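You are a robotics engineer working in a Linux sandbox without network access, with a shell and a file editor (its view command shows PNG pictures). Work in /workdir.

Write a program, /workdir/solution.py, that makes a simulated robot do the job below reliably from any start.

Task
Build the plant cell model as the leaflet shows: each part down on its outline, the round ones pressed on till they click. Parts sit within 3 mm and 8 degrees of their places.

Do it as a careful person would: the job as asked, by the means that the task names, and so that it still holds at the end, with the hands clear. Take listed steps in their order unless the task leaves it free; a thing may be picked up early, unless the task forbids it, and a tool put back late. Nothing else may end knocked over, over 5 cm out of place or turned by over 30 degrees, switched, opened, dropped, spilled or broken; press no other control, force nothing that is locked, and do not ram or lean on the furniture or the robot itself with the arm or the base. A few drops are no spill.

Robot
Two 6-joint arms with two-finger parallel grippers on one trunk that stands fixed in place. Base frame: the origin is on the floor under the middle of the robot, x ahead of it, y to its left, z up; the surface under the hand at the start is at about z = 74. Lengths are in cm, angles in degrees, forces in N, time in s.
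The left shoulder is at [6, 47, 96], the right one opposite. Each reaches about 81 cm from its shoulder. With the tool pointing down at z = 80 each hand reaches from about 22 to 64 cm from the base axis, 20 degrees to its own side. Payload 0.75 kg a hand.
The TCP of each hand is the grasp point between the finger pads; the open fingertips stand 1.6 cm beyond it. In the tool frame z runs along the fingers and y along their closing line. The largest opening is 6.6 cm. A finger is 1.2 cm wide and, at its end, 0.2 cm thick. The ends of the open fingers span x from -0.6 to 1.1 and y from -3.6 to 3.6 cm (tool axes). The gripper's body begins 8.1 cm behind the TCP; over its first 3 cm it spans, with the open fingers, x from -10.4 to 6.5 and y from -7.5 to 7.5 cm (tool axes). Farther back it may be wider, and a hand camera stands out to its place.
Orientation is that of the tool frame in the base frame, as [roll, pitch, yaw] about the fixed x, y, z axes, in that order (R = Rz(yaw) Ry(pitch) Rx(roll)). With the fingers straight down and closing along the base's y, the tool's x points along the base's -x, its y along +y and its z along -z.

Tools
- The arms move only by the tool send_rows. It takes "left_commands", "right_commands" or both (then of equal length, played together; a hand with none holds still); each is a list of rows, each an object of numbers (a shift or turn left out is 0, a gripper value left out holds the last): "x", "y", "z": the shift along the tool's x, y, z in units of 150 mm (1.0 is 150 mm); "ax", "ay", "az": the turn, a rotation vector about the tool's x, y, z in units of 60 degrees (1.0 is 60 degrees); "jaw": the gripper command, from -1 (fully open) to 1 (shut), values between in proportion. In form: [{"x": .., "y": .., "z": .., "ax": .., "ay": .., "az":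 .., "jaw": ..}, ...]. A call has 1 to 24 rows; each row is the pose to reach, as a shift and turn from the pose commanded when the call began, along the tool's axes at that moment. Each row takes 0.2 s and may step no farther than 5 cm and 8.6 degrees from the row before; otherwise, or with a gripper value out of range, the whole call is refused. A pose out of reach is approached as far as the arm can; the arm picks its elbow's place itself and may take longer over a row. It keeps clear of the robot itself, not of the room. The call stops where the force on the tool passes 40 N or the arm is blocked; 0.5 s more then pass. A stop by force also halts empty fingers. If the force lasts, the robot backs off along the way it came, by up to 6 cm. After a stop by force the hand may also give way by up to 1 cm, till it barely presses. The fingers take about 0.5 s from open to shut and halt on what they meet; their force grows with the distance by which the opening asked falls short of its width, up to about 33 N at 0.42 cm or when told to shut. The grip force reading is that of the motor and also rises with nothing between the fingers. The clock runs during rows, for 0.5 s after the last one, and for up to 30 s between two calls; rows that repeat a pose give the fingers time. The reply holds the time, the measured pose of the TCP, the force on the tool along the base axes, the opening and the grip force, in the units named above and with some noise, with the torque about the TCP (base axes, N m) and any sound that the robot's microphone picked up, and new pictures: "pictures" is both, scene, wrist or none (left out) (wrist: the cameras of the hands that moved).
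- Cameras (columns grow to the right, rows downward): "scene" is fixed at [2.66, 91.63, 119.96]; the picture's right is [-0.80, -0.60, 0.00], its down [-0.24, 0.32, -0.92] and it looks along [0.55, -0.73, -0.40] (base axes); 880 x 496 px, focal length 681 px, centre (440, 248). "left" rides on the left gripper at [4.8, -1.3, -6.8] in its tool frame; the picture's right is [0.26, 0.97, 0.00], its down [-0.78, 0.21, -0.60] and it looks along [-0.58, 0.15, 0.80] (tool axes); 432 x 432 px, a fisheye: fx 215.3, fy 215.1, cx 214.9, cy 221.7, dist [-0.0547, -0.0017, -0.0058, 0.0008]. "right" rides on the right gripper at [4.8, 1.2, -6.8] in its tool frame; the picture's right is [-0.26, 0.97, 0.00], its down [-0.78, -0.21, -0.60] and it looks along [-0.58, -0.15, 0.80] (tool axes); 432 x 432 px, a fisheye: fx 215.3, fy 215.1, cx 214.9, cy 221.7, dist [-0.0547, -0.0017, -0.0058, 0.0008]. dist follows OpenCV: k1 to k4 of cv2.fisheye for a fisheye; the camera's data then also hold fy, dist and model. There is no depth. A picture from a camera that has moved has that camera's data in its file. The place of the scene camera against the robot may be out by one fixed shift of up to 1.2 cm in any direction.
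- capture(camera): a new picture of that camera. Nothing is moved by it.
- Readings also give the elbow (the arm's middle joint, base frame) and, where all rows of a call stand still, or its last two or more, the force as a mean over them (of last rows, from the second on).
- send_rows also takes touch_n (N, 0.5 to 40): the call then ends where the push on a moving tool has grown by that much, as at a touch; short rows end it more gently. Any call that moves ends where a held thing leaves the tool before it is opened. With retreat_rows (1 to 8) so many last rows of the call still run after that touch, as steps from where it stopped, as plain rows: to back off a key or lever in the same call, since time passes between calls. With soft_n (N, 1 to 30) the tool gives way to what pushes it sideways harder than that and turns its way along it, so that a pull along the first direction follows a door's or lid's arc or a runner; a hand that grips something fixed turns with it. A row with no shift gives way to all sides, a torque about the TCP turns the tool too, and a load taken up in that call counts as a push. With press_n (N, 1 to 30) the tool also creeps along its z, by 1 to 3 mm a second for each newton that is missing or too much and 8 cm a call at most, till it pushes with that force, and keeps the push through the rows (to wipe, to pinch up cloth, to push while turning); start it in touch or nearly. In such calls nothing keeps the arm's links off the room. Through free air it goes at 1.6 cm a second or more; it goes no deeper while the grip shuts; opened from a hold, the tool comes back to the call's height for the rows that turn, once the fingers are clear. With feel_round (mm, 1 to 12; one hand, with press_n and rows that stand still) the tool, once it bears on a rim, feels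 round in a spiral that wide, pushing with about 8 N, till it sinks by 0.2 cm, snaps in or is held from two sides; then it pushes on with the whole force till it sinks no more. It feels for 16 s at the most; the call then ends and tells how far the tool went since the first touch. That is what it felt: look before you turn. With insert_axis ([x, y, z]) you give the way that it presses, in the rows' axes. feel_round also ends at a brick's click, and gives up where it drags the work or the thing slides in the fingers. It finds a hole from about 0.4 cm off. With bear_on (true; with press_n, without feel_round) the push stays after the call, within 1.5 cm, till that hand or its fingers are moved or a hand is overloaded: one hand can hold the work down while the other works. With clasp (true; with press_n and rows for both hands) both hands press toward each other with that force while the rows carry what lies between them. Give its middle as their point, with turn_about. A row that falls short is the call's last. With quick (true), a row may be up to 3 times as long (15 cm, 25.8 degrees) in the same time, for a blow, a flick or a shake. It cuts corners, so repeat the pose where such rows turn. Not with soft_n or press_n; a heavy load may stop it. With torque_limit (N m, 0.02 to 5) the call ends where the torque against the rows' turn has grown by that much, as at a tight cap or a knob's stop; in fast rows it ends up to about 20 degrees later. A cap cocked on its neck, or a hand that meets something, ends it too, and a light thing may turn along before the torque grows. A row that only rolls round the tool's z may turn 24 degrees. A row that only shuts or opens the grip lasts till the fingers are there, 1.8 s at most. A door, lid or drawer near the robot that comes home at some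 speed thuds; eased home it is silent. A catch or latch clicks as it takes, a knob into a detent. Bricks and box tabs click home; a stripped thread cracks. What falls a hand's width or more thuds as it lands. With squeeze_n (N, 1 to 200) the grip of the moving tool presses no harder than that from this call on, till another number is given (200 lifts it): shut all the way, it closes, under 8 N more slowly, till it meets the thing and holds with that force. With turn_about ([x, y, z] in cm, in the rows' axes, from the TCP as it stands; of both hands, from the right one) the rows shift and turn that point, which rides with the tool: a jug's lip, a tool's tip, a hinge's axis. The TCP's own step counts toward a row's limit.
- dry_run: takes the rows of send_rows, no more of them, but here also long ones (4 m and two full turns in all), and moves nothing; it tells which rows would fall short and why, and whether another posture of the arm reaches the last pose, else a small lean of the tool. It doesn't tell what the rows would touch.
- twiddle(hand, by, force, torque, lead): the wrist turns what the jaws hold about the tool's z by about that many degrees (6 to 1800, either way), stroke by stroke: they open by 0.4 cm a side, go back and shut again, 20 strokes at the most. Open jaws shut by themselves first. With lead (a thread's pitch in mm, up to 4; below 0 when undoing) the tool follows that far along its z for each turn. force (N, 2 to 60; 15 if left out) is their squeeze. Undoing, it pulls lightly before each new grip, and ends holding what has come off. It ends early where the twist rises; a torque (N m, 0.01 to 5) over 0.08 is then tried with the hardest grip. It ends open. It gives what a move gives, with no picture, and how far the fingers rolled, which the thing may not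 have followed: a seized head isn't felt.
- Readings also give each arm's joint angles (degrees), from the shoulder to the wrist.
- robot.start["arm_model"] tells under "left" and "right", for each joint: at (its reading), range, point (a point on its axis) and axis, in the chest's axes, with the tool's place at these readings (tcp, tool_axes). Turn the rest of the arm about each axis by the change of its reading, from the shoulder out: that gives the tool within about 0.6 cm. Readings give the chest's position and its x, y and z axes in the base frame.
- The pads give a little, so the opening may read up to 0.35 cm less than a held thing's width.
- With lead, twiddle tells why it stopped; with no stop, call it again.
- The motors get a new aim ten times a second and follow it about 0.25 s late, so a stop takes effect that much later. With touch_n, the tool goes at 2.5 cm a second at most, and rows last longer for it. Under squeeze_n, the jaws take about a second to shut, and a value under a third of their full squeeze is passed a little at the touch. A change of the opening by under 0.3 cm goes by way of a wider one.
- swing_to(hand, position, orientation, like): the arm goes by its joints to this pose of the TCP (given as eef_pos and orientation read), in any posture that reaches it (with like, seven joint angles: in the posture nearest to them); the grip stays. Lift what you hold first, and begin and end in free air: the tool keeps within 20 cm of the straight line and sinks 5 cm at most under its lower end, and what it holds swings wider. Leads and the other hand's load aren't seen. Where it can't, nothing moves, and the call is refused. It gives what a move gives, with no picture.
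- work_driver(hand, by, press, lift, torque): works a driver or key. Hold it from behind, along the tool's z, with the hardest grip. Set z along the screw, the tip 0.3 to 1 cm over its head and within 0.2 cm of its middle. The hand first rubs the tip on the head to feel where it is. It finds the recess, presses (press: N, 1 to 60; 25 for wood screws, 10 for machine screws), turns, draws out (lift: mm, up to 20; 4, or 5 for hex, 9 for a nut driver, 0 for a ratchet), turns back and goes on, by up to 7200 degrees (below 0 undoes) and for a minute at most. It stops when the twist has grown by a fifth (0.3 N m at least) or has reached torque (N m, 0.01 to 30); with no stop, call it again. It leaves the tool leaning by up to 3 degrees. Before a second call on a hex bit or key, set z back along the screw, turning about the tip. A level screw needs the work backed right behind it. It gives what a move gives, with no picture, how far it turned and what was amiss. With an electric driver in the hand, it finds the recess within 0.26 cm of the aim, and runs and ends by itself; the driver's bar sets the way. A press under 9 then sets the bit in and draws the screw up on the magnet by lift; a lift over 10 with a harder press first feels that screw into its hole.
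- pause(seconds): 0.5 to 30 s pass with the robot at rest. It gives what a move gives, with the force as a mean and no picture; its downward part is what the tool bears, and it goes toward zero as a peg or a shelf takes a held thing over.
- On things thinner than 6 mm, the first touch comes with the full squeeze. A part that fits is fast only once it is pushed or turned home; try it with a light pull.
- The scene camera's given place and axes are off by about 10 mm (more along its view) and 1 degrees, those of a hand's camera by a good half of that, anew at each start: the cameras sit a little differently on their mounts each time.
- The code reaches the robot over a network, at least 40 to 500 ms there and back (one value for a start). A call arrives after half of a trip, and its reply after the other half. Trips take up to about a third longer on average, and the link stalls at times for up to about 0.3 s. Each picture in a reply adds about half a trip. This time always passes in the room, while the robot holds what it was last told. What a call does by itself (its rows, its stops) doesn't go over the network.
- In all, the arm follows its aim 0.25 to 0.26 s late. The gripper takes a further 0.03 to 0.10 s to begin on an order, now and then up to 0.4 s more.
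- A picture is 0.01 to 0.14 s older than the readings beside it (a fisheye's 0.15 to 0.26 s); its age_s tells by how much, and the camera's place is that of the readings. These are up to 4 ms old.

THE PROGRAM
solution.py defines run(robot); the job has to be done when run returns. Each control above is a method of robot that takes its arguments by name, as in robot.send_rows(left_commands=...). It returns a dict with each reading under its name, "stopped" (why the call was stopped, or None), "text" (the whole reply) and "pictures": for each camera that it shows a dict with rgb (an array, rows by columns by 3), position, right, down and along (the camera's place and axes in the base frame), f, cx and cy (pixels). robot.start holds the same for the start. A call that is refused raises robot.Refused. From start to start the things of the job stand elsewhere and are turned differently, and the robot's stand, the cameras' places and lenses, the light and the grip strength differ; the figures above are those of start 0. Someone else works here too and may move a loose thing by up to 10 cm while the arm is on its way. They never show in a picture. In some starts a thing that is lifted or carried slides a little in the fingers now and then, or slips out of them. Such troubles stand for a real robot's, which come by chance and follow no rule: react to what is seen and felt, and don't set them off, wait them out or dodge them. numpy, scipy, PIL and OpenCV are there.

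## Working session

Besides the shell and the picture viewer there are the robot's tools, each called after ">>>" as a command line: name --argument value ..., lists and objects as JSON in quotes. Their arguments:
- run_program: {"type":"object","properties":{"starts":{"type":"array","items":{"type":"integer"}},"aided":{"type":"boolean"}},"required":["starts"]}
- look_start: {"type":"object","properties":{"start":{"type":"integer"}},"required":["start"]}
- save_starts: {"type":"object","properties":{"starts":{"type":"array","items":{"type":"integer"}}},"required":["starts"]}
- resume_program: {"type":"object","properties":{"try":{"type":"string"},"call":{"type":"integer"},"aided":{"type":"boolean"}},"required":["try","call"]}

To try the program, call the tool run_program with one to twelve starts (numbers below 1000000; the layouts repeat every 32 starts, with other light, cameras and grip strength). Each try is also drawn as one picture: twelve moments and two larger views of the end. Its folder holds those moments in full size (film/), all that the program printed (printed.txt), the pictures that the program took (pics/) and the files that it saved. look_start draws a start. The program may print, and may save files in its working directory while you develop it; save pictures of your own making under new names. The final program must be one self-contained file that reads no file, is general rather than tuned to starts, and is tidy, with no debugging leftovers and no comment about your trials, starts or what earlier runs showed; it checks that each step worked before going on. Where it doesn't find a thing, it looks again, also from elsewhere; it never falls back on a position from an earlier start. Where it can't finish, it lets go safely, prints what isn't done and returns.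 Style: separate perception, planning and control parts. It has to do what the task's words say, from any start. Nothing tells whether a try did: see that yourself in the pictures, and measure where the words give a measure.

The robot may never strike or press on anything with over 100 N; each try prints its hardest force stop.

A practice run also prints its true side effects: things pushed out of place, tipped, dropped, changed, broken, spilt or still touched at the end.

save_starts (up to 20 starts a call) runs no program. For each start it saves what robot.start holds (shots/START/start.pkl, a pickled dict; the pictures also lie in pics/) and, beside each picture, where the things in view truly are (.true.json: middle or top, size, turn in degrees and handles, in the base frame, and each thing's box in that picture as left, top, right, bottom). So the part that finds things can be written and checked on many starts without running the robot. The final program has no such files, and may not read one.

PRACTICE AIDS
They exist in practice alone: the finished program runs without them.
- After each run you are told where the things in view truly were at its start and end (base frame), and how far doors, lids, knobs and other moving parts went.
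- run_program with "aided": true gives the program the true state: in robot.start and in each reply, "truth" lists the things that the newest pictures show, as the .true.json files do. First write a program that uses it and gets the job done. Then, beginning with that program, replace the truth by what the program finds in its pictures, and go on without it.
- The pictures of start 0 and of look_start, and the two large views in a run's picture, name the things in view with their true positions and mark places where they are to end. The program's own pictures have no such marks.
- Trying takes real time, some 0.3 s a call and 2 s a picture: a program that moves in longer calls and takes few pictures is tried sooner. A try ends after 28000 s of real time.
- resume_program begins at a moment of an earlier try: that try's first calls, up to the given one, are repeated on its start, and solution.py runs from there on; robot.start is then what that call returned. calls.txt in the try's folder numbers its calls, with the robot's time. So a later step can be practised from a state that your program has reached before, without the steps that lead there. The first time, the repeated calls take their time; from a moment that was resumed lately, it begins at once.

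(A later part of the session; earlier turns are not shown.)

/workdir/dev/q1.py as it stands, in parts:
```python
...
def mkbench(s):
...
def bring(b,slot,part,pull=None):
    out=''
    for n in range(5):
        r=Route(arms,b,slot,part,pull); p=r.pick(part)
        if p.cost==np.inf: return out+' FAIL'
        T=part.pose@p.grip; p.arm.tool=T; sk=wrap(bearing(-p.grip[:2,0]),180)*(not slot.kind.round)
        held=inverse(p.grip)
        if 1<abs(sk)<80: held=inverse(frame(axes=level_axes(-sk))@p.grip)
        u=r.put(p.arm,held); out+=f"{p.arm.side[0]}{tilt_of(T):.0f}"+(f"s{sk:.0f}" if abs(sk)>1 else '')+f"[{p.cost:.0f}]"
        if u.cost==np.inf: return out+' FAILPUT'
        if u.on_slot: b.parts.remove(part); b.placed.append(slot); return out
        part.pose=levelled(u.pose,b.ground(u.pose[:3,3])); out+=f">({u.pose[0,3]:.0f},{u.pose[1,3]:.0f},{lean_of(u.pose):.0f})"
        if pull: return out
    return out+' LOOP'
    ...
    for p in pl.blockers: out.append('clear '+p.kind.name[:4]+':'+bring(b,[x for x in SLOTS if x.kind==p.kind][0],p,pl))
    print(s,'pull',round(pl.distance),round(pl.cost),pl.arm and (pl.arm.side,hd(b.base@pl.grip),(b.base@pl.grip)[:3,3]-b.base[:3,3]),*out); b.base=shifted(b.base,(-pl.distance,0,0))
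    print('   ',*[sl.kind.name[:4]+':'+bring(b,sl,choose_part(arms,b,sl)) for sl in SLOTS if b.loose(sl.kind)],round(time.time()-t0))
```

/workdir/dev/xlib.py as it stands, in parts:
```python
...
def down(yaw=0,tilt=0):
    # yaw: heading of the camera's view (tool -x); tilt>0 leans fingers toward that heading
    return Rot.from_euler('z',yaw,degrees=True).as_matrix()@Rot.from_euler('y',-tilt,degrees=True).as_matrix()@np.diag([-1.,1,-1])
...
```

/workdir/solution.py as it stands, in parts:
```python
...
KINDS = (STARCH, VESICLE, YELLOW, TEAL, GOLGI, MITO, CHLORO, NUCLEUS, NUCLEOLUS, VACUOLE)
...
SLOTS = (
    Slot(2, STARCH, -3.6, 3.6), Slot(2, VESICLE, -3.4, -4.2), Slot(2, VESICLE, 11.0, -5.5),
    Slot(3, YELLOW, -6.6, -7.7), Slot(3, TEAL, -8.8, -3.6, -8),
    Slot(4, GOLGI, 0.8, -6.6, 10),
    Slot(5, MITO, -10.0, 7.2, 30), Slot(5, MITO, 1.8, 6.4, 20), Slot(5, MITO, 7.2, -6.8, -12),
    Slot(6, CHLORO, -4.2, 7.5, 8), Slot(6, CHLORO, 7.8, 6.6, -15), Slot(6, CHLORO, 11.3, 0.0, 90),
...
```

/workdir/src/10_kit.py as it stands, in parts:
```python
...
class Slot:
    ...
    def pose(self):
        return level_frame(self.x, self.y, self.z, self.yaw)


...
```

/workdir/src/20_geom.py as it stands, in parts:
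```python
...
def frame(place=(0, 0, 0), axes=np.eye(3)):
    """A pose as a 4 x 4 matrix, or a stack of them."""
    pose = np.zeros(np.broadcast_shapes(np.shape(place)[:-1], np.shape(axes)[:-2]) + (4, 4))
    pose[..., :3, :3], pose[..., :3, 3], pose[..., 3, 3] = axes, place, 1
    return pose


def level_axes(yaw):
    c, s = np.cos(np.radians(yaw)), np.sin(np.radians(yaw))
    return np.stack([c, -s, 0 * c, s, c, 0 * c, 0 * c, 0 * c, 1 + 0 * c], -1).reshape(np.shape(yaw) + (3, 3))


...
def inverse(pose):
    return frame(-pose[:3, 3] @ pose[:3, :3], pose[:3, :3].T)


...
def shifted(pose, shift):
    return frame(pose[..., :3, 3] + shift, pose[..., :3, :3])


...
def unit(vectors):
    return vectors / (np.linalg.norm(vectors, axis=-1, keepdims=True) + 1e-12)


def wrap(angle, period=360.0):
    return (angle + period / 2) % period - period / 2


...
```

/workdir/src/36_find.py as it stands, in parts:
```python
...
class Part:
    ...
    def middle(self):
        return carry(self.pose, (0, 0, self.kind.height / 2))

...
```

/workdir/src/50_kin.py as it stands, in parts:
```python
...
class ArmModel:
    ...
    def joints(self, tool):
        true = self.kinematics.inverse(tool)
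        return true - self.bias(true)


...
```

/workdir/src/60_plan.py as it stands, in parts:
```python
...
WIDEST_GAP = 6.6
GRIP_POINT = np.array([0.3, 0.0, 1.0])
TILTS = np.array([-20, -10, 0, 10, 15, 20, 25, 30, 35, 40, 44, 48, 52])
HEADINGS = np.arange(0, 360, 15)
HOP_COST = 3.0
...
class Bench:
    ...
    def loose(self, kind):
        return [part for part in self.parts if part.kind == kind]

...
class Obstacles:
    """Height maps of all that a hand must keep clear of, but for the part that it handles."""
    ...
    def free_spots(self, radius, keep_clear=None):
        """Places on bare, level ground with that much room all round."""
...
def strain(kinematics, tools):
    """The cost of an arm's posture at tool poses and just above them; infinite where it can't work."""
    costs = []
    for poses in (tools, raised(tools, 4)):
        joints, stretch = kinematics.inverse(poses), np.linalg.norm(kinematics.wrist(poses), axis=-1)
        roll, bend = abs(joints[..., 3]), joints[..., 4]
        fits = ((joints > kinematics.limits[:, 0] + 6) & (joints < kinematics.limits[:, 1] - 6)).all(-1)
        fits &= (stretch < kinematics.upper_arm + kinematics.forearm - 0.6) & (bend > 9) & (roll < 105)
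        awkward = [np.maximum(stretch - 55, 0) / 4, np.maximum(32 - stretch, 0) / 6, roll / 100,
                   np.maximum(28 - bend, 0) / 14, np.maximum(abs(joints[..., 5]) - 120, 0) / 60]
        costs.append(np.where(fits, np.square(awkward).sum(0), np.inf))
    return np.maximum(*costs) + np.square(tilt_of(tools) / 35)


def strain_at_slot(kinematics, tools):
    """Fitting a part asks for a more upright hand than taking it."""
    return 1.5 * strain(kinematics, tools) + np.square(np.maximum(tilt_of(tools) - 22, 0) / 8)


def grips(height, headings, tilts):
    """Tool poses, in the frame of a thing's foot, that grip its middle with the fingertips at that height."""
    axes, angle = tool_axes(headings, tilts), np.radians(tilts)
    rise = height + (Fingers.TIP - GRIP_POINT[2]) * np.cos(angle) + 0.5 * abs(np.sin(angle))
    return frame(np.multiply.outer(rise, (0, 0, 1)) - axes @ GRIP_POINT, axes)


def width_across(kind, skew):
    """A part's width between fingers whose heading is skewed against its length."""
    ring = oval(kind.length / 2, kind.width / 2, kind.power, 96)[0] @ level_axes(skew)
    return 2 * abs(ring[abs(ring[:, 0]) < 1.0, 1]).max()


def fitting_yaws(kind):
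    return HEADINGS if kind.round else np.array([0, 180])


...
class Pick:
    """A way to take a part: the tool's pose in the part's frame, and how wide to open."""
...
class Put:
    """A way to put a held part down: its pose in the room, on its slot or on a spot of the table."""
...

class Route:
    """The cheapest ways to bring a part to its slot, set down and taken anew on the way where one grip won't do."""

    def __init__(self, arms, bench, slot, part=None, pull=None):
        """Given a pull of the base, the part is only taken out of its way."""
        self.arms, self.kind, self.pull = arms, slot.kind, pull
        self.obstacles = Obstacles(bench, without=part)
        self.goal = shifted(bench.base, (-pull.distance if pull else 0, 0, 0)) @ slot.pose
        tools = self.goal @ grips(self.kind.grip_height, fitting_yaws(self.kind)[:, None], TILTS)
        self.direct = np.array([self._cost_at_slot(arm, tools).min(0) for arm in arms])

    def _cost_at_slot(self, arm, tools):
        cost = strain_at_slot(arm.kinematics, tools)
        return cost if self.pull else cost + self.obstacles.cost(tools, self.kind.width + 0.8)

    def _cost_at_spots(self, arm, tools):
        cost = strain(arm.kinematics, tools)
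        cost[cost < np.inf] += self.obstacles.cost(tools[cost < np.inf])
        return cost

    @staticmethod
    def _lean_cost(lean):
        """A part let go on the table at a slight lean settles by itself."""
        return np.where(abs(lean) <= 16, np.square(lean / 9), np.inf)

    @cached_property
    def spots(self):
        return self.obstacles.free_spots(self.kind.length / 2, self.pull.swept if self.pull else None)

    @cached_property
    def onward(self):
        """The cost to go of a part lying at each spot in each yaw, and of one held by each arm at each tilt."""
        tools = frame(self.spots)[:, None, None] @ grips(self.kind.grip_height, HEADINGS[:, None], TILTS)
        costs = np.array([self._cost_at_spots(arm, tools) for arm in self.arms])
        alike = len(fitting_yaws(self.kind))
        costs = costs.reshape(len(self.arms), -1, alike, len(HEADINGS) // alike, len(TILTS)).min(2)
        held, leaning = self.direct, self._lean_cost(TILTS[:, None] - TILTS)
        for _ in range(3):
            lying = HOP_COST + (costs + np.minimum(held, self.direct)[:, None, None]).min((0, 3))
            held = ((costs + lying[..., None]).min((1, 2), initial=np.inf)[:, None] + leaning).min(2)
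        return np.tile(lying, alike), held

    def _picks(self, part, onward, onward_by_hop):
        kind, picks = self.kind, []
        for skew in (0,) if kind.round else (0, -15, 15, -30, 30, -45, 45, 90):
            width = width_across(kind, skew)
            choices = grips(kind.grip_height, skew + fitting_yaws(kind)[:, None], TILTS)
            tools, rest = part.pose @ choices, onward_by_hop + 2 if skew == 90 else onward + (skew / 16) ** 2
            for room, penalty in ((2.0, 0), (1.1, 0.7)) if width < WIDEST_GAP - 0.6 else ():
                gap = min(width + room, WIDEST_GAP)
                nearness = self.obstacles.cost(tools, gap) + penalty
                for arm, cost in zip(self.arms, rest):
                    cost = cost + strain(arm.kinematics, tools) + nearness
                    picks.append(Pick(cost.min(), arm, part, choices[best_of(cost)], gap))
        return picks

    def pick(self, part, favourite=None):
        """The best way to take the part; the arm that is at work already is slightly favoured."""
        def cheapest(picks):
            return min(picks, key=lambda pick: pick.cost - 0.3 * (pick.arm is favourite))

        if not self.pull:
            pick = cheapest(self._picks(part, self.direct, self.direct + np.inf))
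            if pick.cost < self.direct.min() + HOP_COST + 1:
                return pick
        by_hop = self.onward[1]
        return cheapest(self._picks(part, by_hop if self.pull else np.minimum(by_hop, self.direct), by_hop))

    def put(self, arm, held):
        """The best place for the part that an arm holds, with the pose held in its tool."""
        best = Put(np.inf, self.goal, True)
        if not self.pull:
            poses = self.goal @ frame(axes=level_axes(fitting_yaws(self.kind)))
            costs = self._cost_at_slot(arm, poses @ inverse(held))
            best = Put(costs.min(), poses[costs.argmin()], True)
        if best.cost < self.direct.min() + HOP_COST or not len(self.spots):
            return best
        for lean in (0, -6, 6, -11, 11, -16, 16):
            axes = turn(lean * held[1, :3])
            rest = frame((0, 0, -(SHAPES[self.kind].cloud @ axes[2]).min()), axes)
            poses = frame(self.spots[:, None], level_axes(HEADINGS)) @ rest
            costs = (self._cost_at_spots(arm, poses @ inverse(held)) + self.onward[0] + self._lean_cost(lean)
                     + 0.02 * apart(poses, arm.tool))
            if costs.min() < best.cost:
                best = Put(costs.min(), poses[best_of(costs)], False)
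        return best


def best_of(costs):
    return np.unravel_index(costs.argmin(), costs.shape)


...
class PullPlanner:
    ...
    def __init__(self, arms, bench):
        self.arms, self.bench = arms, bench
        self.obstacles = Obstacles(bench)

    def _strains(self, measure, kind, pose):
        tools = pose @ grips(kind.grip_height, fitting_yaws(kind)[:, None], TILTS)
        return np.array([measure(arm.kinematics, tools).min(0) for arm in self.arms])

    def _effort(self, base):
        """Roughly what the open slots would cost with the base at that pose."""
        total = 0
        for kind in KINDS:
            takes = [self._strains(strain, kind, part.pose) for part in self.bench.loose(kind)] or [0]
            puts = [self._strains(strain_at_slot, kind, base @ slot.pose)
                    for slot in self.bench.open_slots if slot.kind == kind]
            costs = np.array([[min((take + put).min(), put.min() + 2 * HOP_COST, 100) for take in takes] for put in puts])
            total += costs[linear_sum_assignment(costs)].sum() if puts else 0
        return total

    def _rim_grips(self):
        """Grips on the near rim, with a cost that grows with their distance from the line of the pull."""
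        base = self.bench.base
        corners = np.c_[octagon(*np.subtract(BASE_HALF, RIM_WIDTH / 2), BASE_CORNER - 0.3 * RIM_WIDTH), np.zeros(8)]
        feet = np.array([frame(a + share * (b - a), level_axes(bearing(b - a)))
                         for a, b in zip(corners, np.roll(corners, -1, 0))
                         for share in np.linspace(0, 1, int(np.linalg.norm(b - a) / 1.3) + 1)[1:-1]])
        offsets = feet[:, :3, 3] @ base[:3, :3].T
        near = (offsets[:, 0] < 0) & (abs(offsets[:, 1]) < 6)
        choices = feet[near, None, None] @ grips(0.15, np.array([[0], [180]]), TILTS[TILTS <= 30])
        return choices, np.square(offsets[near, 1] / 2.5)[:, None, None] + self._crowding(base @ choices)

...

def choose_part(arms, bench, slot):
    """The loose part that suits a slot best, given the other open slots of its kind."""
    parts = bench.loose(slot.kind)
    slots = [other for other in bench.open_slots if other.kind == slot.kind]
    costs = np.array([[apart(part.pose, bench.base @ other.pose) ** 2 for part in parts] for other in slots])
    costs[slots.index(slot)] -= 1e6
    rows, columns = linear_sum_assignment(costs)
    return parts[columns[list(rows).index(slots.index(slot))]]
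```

```bash
cd /workdir; python3 - <<'EOF'
p='src/60_plan.py'; s=open(p).read()
s=s.replace("40, 44, 48, 52])","40, 45, 50, 55])")
s=s.replace('''        fits = ((joints > kinematics.limits[:, 0] + 6) & (joints < kinematics.limits[:, 1] - 6)).all(-1)
        fits &= (stretch < kinematics.upper_arm + kinematics.forearm - 0.6) & (bend > 9) & (roll < 105)
        awkward = [np.maximum(stretch - 55, 0) / 4, np.maximum(32 - stretch, 0) / 6, roll / 100,
                   np.maximum(28 - bend, 0) / 14, np.maximum(abs(joints[..., 5]) - 120, 0) / 60]''','''        leeway = np.minimum(joints - kinematics.limits[:, 0], kinematics.limits[:, 1] - joints)
        fits = ((leeway > (5, 0.7, 5, 5, 5, 8)).all(-1) & (bend > 9) & (roll < 105)
                & (stretch < kinematics.upper_arm + kinematics.forearm - 0.6))
        awkward = [np.maximum(stretch - 55, 0) / 4, np.maximum(32 - stretch, 0) / 6, roll / 100,
                   np.maximum(28 - bend, 0) / 14, np.maximum(60 - leeway[..., 5], 0) / 60,
                   np.maximum(5 - leeway[..., 1], 0) / 2]''')
a=s.index("class Route:"); b=s.index("    def put(self, arm, held):")
s=s[:a]+'''class Route:
    """The cheapest ways to bring a part to its slot, set down and taken anew on the way where one grip won't do.

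    Costs are tabled by arm, by hold (across the part, or by its ends) and by the hand's tilt.
    """

    def __init__(self, arms, bench, slot, part=None, pull=None):
        """Given a pull of the base, the part is only taken out of its way."""
        kind = self.kind = slot.kind
        self.arms, self.pull = arms, pull
        self.obstacles = Obstacles(bench, without=part)
        self.goal = shifted(bench.base, (-pull.distance if pull else 0, 0, 0)) @ slot.pose
        self.holds = (0,) if kind.round or kind.length > WIDEST_GAP - 0.8 else (0, 90)
        helds = inverse(grips(kind.grip_height, np.array(self.holds)[:, None], TILTS))
        self.direct = np.array([[self._cost_at_slot(arm, held).min(0) for held in helds] for arm in arms])

    @property
    def _goals(self):
        return self.goal @ frame(axes=level_axes(fitting_yaws(self.kind)))

    def _cost_at_slot(self, arm, helds):
        """For each way round that fits the slot, the cost of each of a stack of holds."""
        tools, by_ends = self._goals[:, None] @ inverse(helds), not self.kind.round and abs(helds[0, 1, 0]) > 0.7
        cost = strain_at_slot(arm.kinematics, tools) + 5 * by_ends
        gap = (self.kind.length if by_ends else self.kind.width) + 0.8
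        return cost if self.pull else cost + self.obstacles.cost(tools, gap)

    def _cost_at_spots(self, arm, tools):
        cost = strain(arm.kinematics, tools)
        cost[cost < np.inf] += self.obstacles.cost(tools[cost < np.inf])
        return cost

    @staticmethod
    def _lean_cost(lean):
        """A part let go on the table at a slight lean settles by itself."""
        return np.where(abs(lean) <= 16, np.square(lean / 9), np.inf)

    @cached_property
    def spots(self):
        return self.obstacles.free_spots(self.kind.length / 2, self.pull.swept if self.pull else None)

    @cached_property
    def _by_spots(self):
        """The cost to go of a part that lies at each spot in each yaw, and of a held one that is first set down."""
        tools = frame(self.spots)[:, None, None] @ grips(self.kind.grip_height, HEADINGS[:, None], TILTS)
        alike = len(fitting_yaws(self.kind))
        costs = np.array([self._cost_at_spots(arm, tools) for arm in self.arms])
        costs = costs.reshape(len(self.arms), len(self.spots), alike, len(HEADINGS) // alike, len(TILTS)).min(2)
        costs = np.stack([np.roll(costs, -hold // HEADINGS[1], 2) + hold / 90 for hold in self.holds], 1)
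        held, leaning = self.direct, self._lean_cost(TILTS[:, None] - TILTS)
        for _ in range(3):
            lying = HOP_COST + (costs + np.minimum(held, self.direct)[:, :, None, None]).min((0, 1, 4))
            held = ((costs + lying[..., None]).min((2, 3), initial=np.inf)[:, :, None] + leaning).min(3)
        return np.tile(lying, alike), held

    def _picks(self, part, onward, short=0.0):
        """The best grips of each sort; a short grip takes the part nearer to the hand than its middle."""
        kind = self.kind
        for skew in (0,) if kind.round else (0, -15, 15, -30, 30, -45, 45, 75, 90, 105):
            width, hold = width_across(kind, skew), int(skew > 45)
            choices = grips(kind.grip_height, skew + fitting_yaws(kind)[:, None], TILTS)
            choices = shifted(choices, short * unit(choices[..., :3, 0] * (1, 1, 0)))
            tools = part.pose @ choices
            for room, penalty in ((2.0, 0), (1.1, 0.7)) if width < WIDEST_GAP - 0.6 and hold < len(self.holds) else ():
                gap = min(width + room, WIDEST_GAP)
                extra = self.obstacles.cost(tools, gap) + penalty + hold + np.square((skew - 90 * hold) / 16)
                for arm, rest in zip(self.arms, onward):
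                    cost = strain(arm.kinematics, tools) + extra + rest[hold]
                    yield Pick(cost.min(), arm, part, choices[best_of(cost)], gap)

    def pick(self, part, favourite=None):
        """The best way to take the part; the arm that is at work already is slightly favoured."""
        def cheapest(onward, short=0.0):
            return min(self._picks(part, onward, short), key=lambda pick: pick.cost - 0.3 * (pick.arm is favourite))

        if not self.pull:
            pick = cheapest(self.direct)
            if pick.cost < self.direct.min() + HOP_COST + 1:
                return pick
        by_spot = self._by_spots[1]
        pick = cheapest(by_spot if self.pull else np.minimum(by_spot, self.direct))
        for short in np.linspace(0.3, 0.45 + (self.kind.length - self.kind.width) / 2, 3):
            if pick.cost == np.inf:
                pick = cheapest(by_spot, short)
        return pick

'''+s[b:]
s=s.replace('''            poses = self.goal @ frame(axes=level_axes(fitting_yaws(self.kind)))
            costs = self._cost_at_slot(arm, poses @ inverse(held))
            best = Put(costs.min(), poses[costs.argmin()], True)''','''            costs = self._cost_at_slot(arm, held[None])
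            best = Put(costs.min(), self._goals[costs.argmin()], True)''').replace("self.onward[0]","self._by_spots[0]")
a=s.index("def choose_part(")
s=s[:a]+'''def rough_costs(arms, base, slots, parts):
    """What each of some slots would cost with each of some parts of their kind, leaving obstacles aside."""
    def by_tilt(measure, pose):
        kind = slots[0].kind
        tools = pose @ grips(kind.grip_height, fitting_yaws(kind)[:, None], TILTS)
        return np.array([measure(arm.kinematics, tools).min(0) for arm in arms])

    costs = np.zeros((len(slots), len(parts)))
    takes = [by_tilt(strain, part.pose) for part in parts]
    for row, slot in enumerate(slots):
        put = by_tilt(strain_at_slot, base @ slot.pose)
        for column, (part, take) in enumerate(zip(parts, takes)):
            reach = np.array([np.linalg.norm((part.middle - arm.kinematics.shoulder)[:2]) for arm in arms])
            by_spot = put.min(1) + 1.5 * HOP_COST + np.clip(reach - 50, 0, 25) / 3
            costs[row, column] = min((take + put).min(), by_spot.min(), 100)
    return costs


def choose_part(arms, bench, slot):
    """The loose part that suits a slot best, given the other open slots of its kind."""
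    parts = bench.loose(slot.kind)
    slots = [slot] + [other for other in bench.open_slots if other.kind == slot.kind and other != slot]
    return parts[linear_sum_assignment(rough_costs(arms, bench.base, slots[:len(parts)], parts))[1][0]]
'''
a=s.index("    def _strains("); b=s.index("    def _rim_grips")
s=s[:a]+'''    def _effort(self, base):
        """Roughly what the open slots would cost with the base at that pose."""
        total = 0
        for kind in KINDS:
            slots = [slot for slot in self.bench.open_slots if slot.kind == kind]
            if slots:
                costs = rough_costs(self.arms, base, slots, self.bench.loose(kind))
                total += costs[linear_sum_assignment(costs)].sum()
        return total

'''+s[b:]
s=s.replace('''        self.arms, self.bench = arms, bench
        self.obstacles = Obstacles(bench)
''','''        self.arms, self.bench = arms, bench
''')
open(p,'w').write(s)
p='src/20_geom.py'; s=open(p).read()
s=s.replace("    return frame(-pose[:3, 3] @ pose[:3, :3], pose[:3, :3].T)","    axes = np.swapaxes(pose[..., :3, :3], -1, -2)\n    return frame(-(axes @ pose[..., :3, 3:])[..., 0], axes)")
open(p,'w').write(s)
p='dev/q1.py'; s=open(p).read()
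s=s.replace("if 1<abs(sk)<80: held=inverse(frame(axes=level_axes(-sk))@p.grip)","held=inverse(frame(axes=level_axes(-wrap(sk,90)*(abs(wrap(sk,90))<44)-sk*(abs(abs(sk)-45)<1)))@p.grip)")
s=s.replace("    print(s,'pull'","    print(s,'far',np.sort([min(np.linalg.norm((p.middle-a.kinematics.shoulder)[:2]) for a in arms) for p in mkbench(s).parts])[-2:],'pull'").replace("    print('   ',*[sl.kind.name[:4]+':'+bring(b,sl,choose_part(arms,b,sl)) for sl in SLOTS if b.loose(sl.kind)],","    print('   ',*[x for x in [sl.kind.name[:4]+':'+bring(b,sl,choose_part(arms,b,sl)) for sl in SLOTS if b.loose(sl.kind)] if not x.endswith(('[0]','[1]')) or '>' in x],")
open(p,'w').write(s)
EOF
cd dev;  (python3 q1.py 0 1 2 3 4 5 6 7 > /tmp/a.txt 2>&1 &  python3 q1.py 8 9 10 11 12 13 14 15 > /tmp/b.txt 2>&1; wait); cat /tmp/a.txt /tmp/b.txt | sed 's/array//'
```

```text
0 far [70.19 70.91] pull 22 46 ('left', 'h-95t0', ([-10.64,  -0.68,   1.75])) clear chlo:l10[3]>(40,32,0)
    star:r0[3]>(30,-8,0)l10[0] vesi:r30[5] mito:l45s30[10]>(60,50,6)l0[0] nucl:l40[7]>(60,44,0)l0[0] 6
1 far [66.95 67.98] pull 17 22 ('left', 'h-90t10', ([-10.55,  -0.12,   1.86])) clear mito:l10[3]>(34,24,0) clear vesi:l0[3]>(38,22,0)
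    star:r25[2] nucl:l30[4] 3
2 far [56.18 63.15] pull 9 22 ('left', 'h-86t0', ([-14.54,  -0.61,   1.75]))
    golg:r25[3] mito:l20s-90[7] mito:l10[4] 2
3 far [65.04 67.54] pull 3 41 ('left', 'h-100t0', ([-14.74,   0.14,   1.75]))
    vesi:r30[3] yell:l30s15[5] golg:r10[3] mito:l25s-90[6]>(54,20,0)l0[0] chlo:r20s-90[7] chlo:r20s15[3] 2
4 far [58.81 64.54] pull 17 15 ('right', 'h90t0', ([-10.55,   0.3 ,   1.75])) clear chlo:r0[3]>(36,-28,0)
    mito:l25[2] 2
5 far [64.2 67.4] pull 7 31 ('left', 'h-85t0', ([-14.53,  -0.86,   1.75]))
    vesi:r30[3] golg:r0[4]>(34,-10,0)l20[1] mito:r20[2] mito:l20[2] chlo:r15[2] vacu:r20[2] 2
6 far [64.5  72.51] pull 17 64 ('right', 'h87t0', ([-10.51,   0.85,   1.75])) clear chlo:r0[3]>(36,-40,0) clear mito:r0[3]>(44,-42,0) clear mito:r0[3]>(28,2,0)
    vesi:l20[2] teal:l25s15[6]>(36,2,0)r10[0] golg:r20[2] mito:l25[3] nucl:l50[9]>(32,2,6)r0[0] nucl:l20[4]>(36,0,0)r0[0] 6
7 far [58.04 63.16] pull 17 20 ('left', 'h-90t10', ([-10.55,  -0.12,   1.86])) clear chlo:l0[3]>(32,22,0) clear golg:r0[3]>(32,-20,0) clear vesi:l0[3]>(38,22,0)
    chlo:l20[2] 4
8 far [63.96 64.77] pull 9 32 ('right', 'h99t0', ([-14.74,   0.11,   1.75]))
    teal:l30s15[5] mito:l0[4]>(24,14,0)r20[1] nucl:l25[2] 3
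9 far [67.48 70.55] pull 8 33 ('left', 'h-67t0', ([-15.75,  -0.11,   1.75]))
    vesi:l40[6]>(58,34,0)l0[0] golg:r25[2] mito:r25[3] mito:l30[6]>(36,-14,0)r10[0] nucl:l25[3] 3
10 far [69.06 71.89] pull 18 32 ('right', 'h86t0', ([-10.59,  -0.27,   1.75])) clear nucl:r0[3]>(36,-26,0)
    yell:l45s-90[10]>(44,20,6)l0[0] mito:l35s15[6] 4
11 far [55.94 62.7 ] pull 0 5 None
    mito:l20[2] 1
12 far [61.63 62.73] pull 8 12 ('left', 'h-92t10', ([-10.54,   0.25,   1.86]))
    mito:l20[2] 1
13 far [59.81 61.7 ] pull 15 12 ('left', 'h-89t10', ([-10.54,  -0.31,   1.86])) clear nucl:l0[3]>(30,20,0)
    3
14 far [59.53 69.12] pull 19 25 ('left', 'h-89t0', ([-10.54,  -0.48,   1.75])) clear nucl:l0[3]>(44,32,0)
    star:r25[2] chlo:l35s90[8]>(60,38,0)l0[0] 3
15 far [61.62 69.28] pull 18 38 ('left', 'h-92t10', ([-10.54,   0.25,   1.86])) clear chlo:l0[3]>(32,24,0) clear mito:l0[3]>(44,26,0) clear star:r0[4]>(36,-16,0) clear nucl:l0[3]>(36,28,0)
    mito:r25s-90[6]>(60,-34,0)r0[0] nucl:l35[6] 6
```

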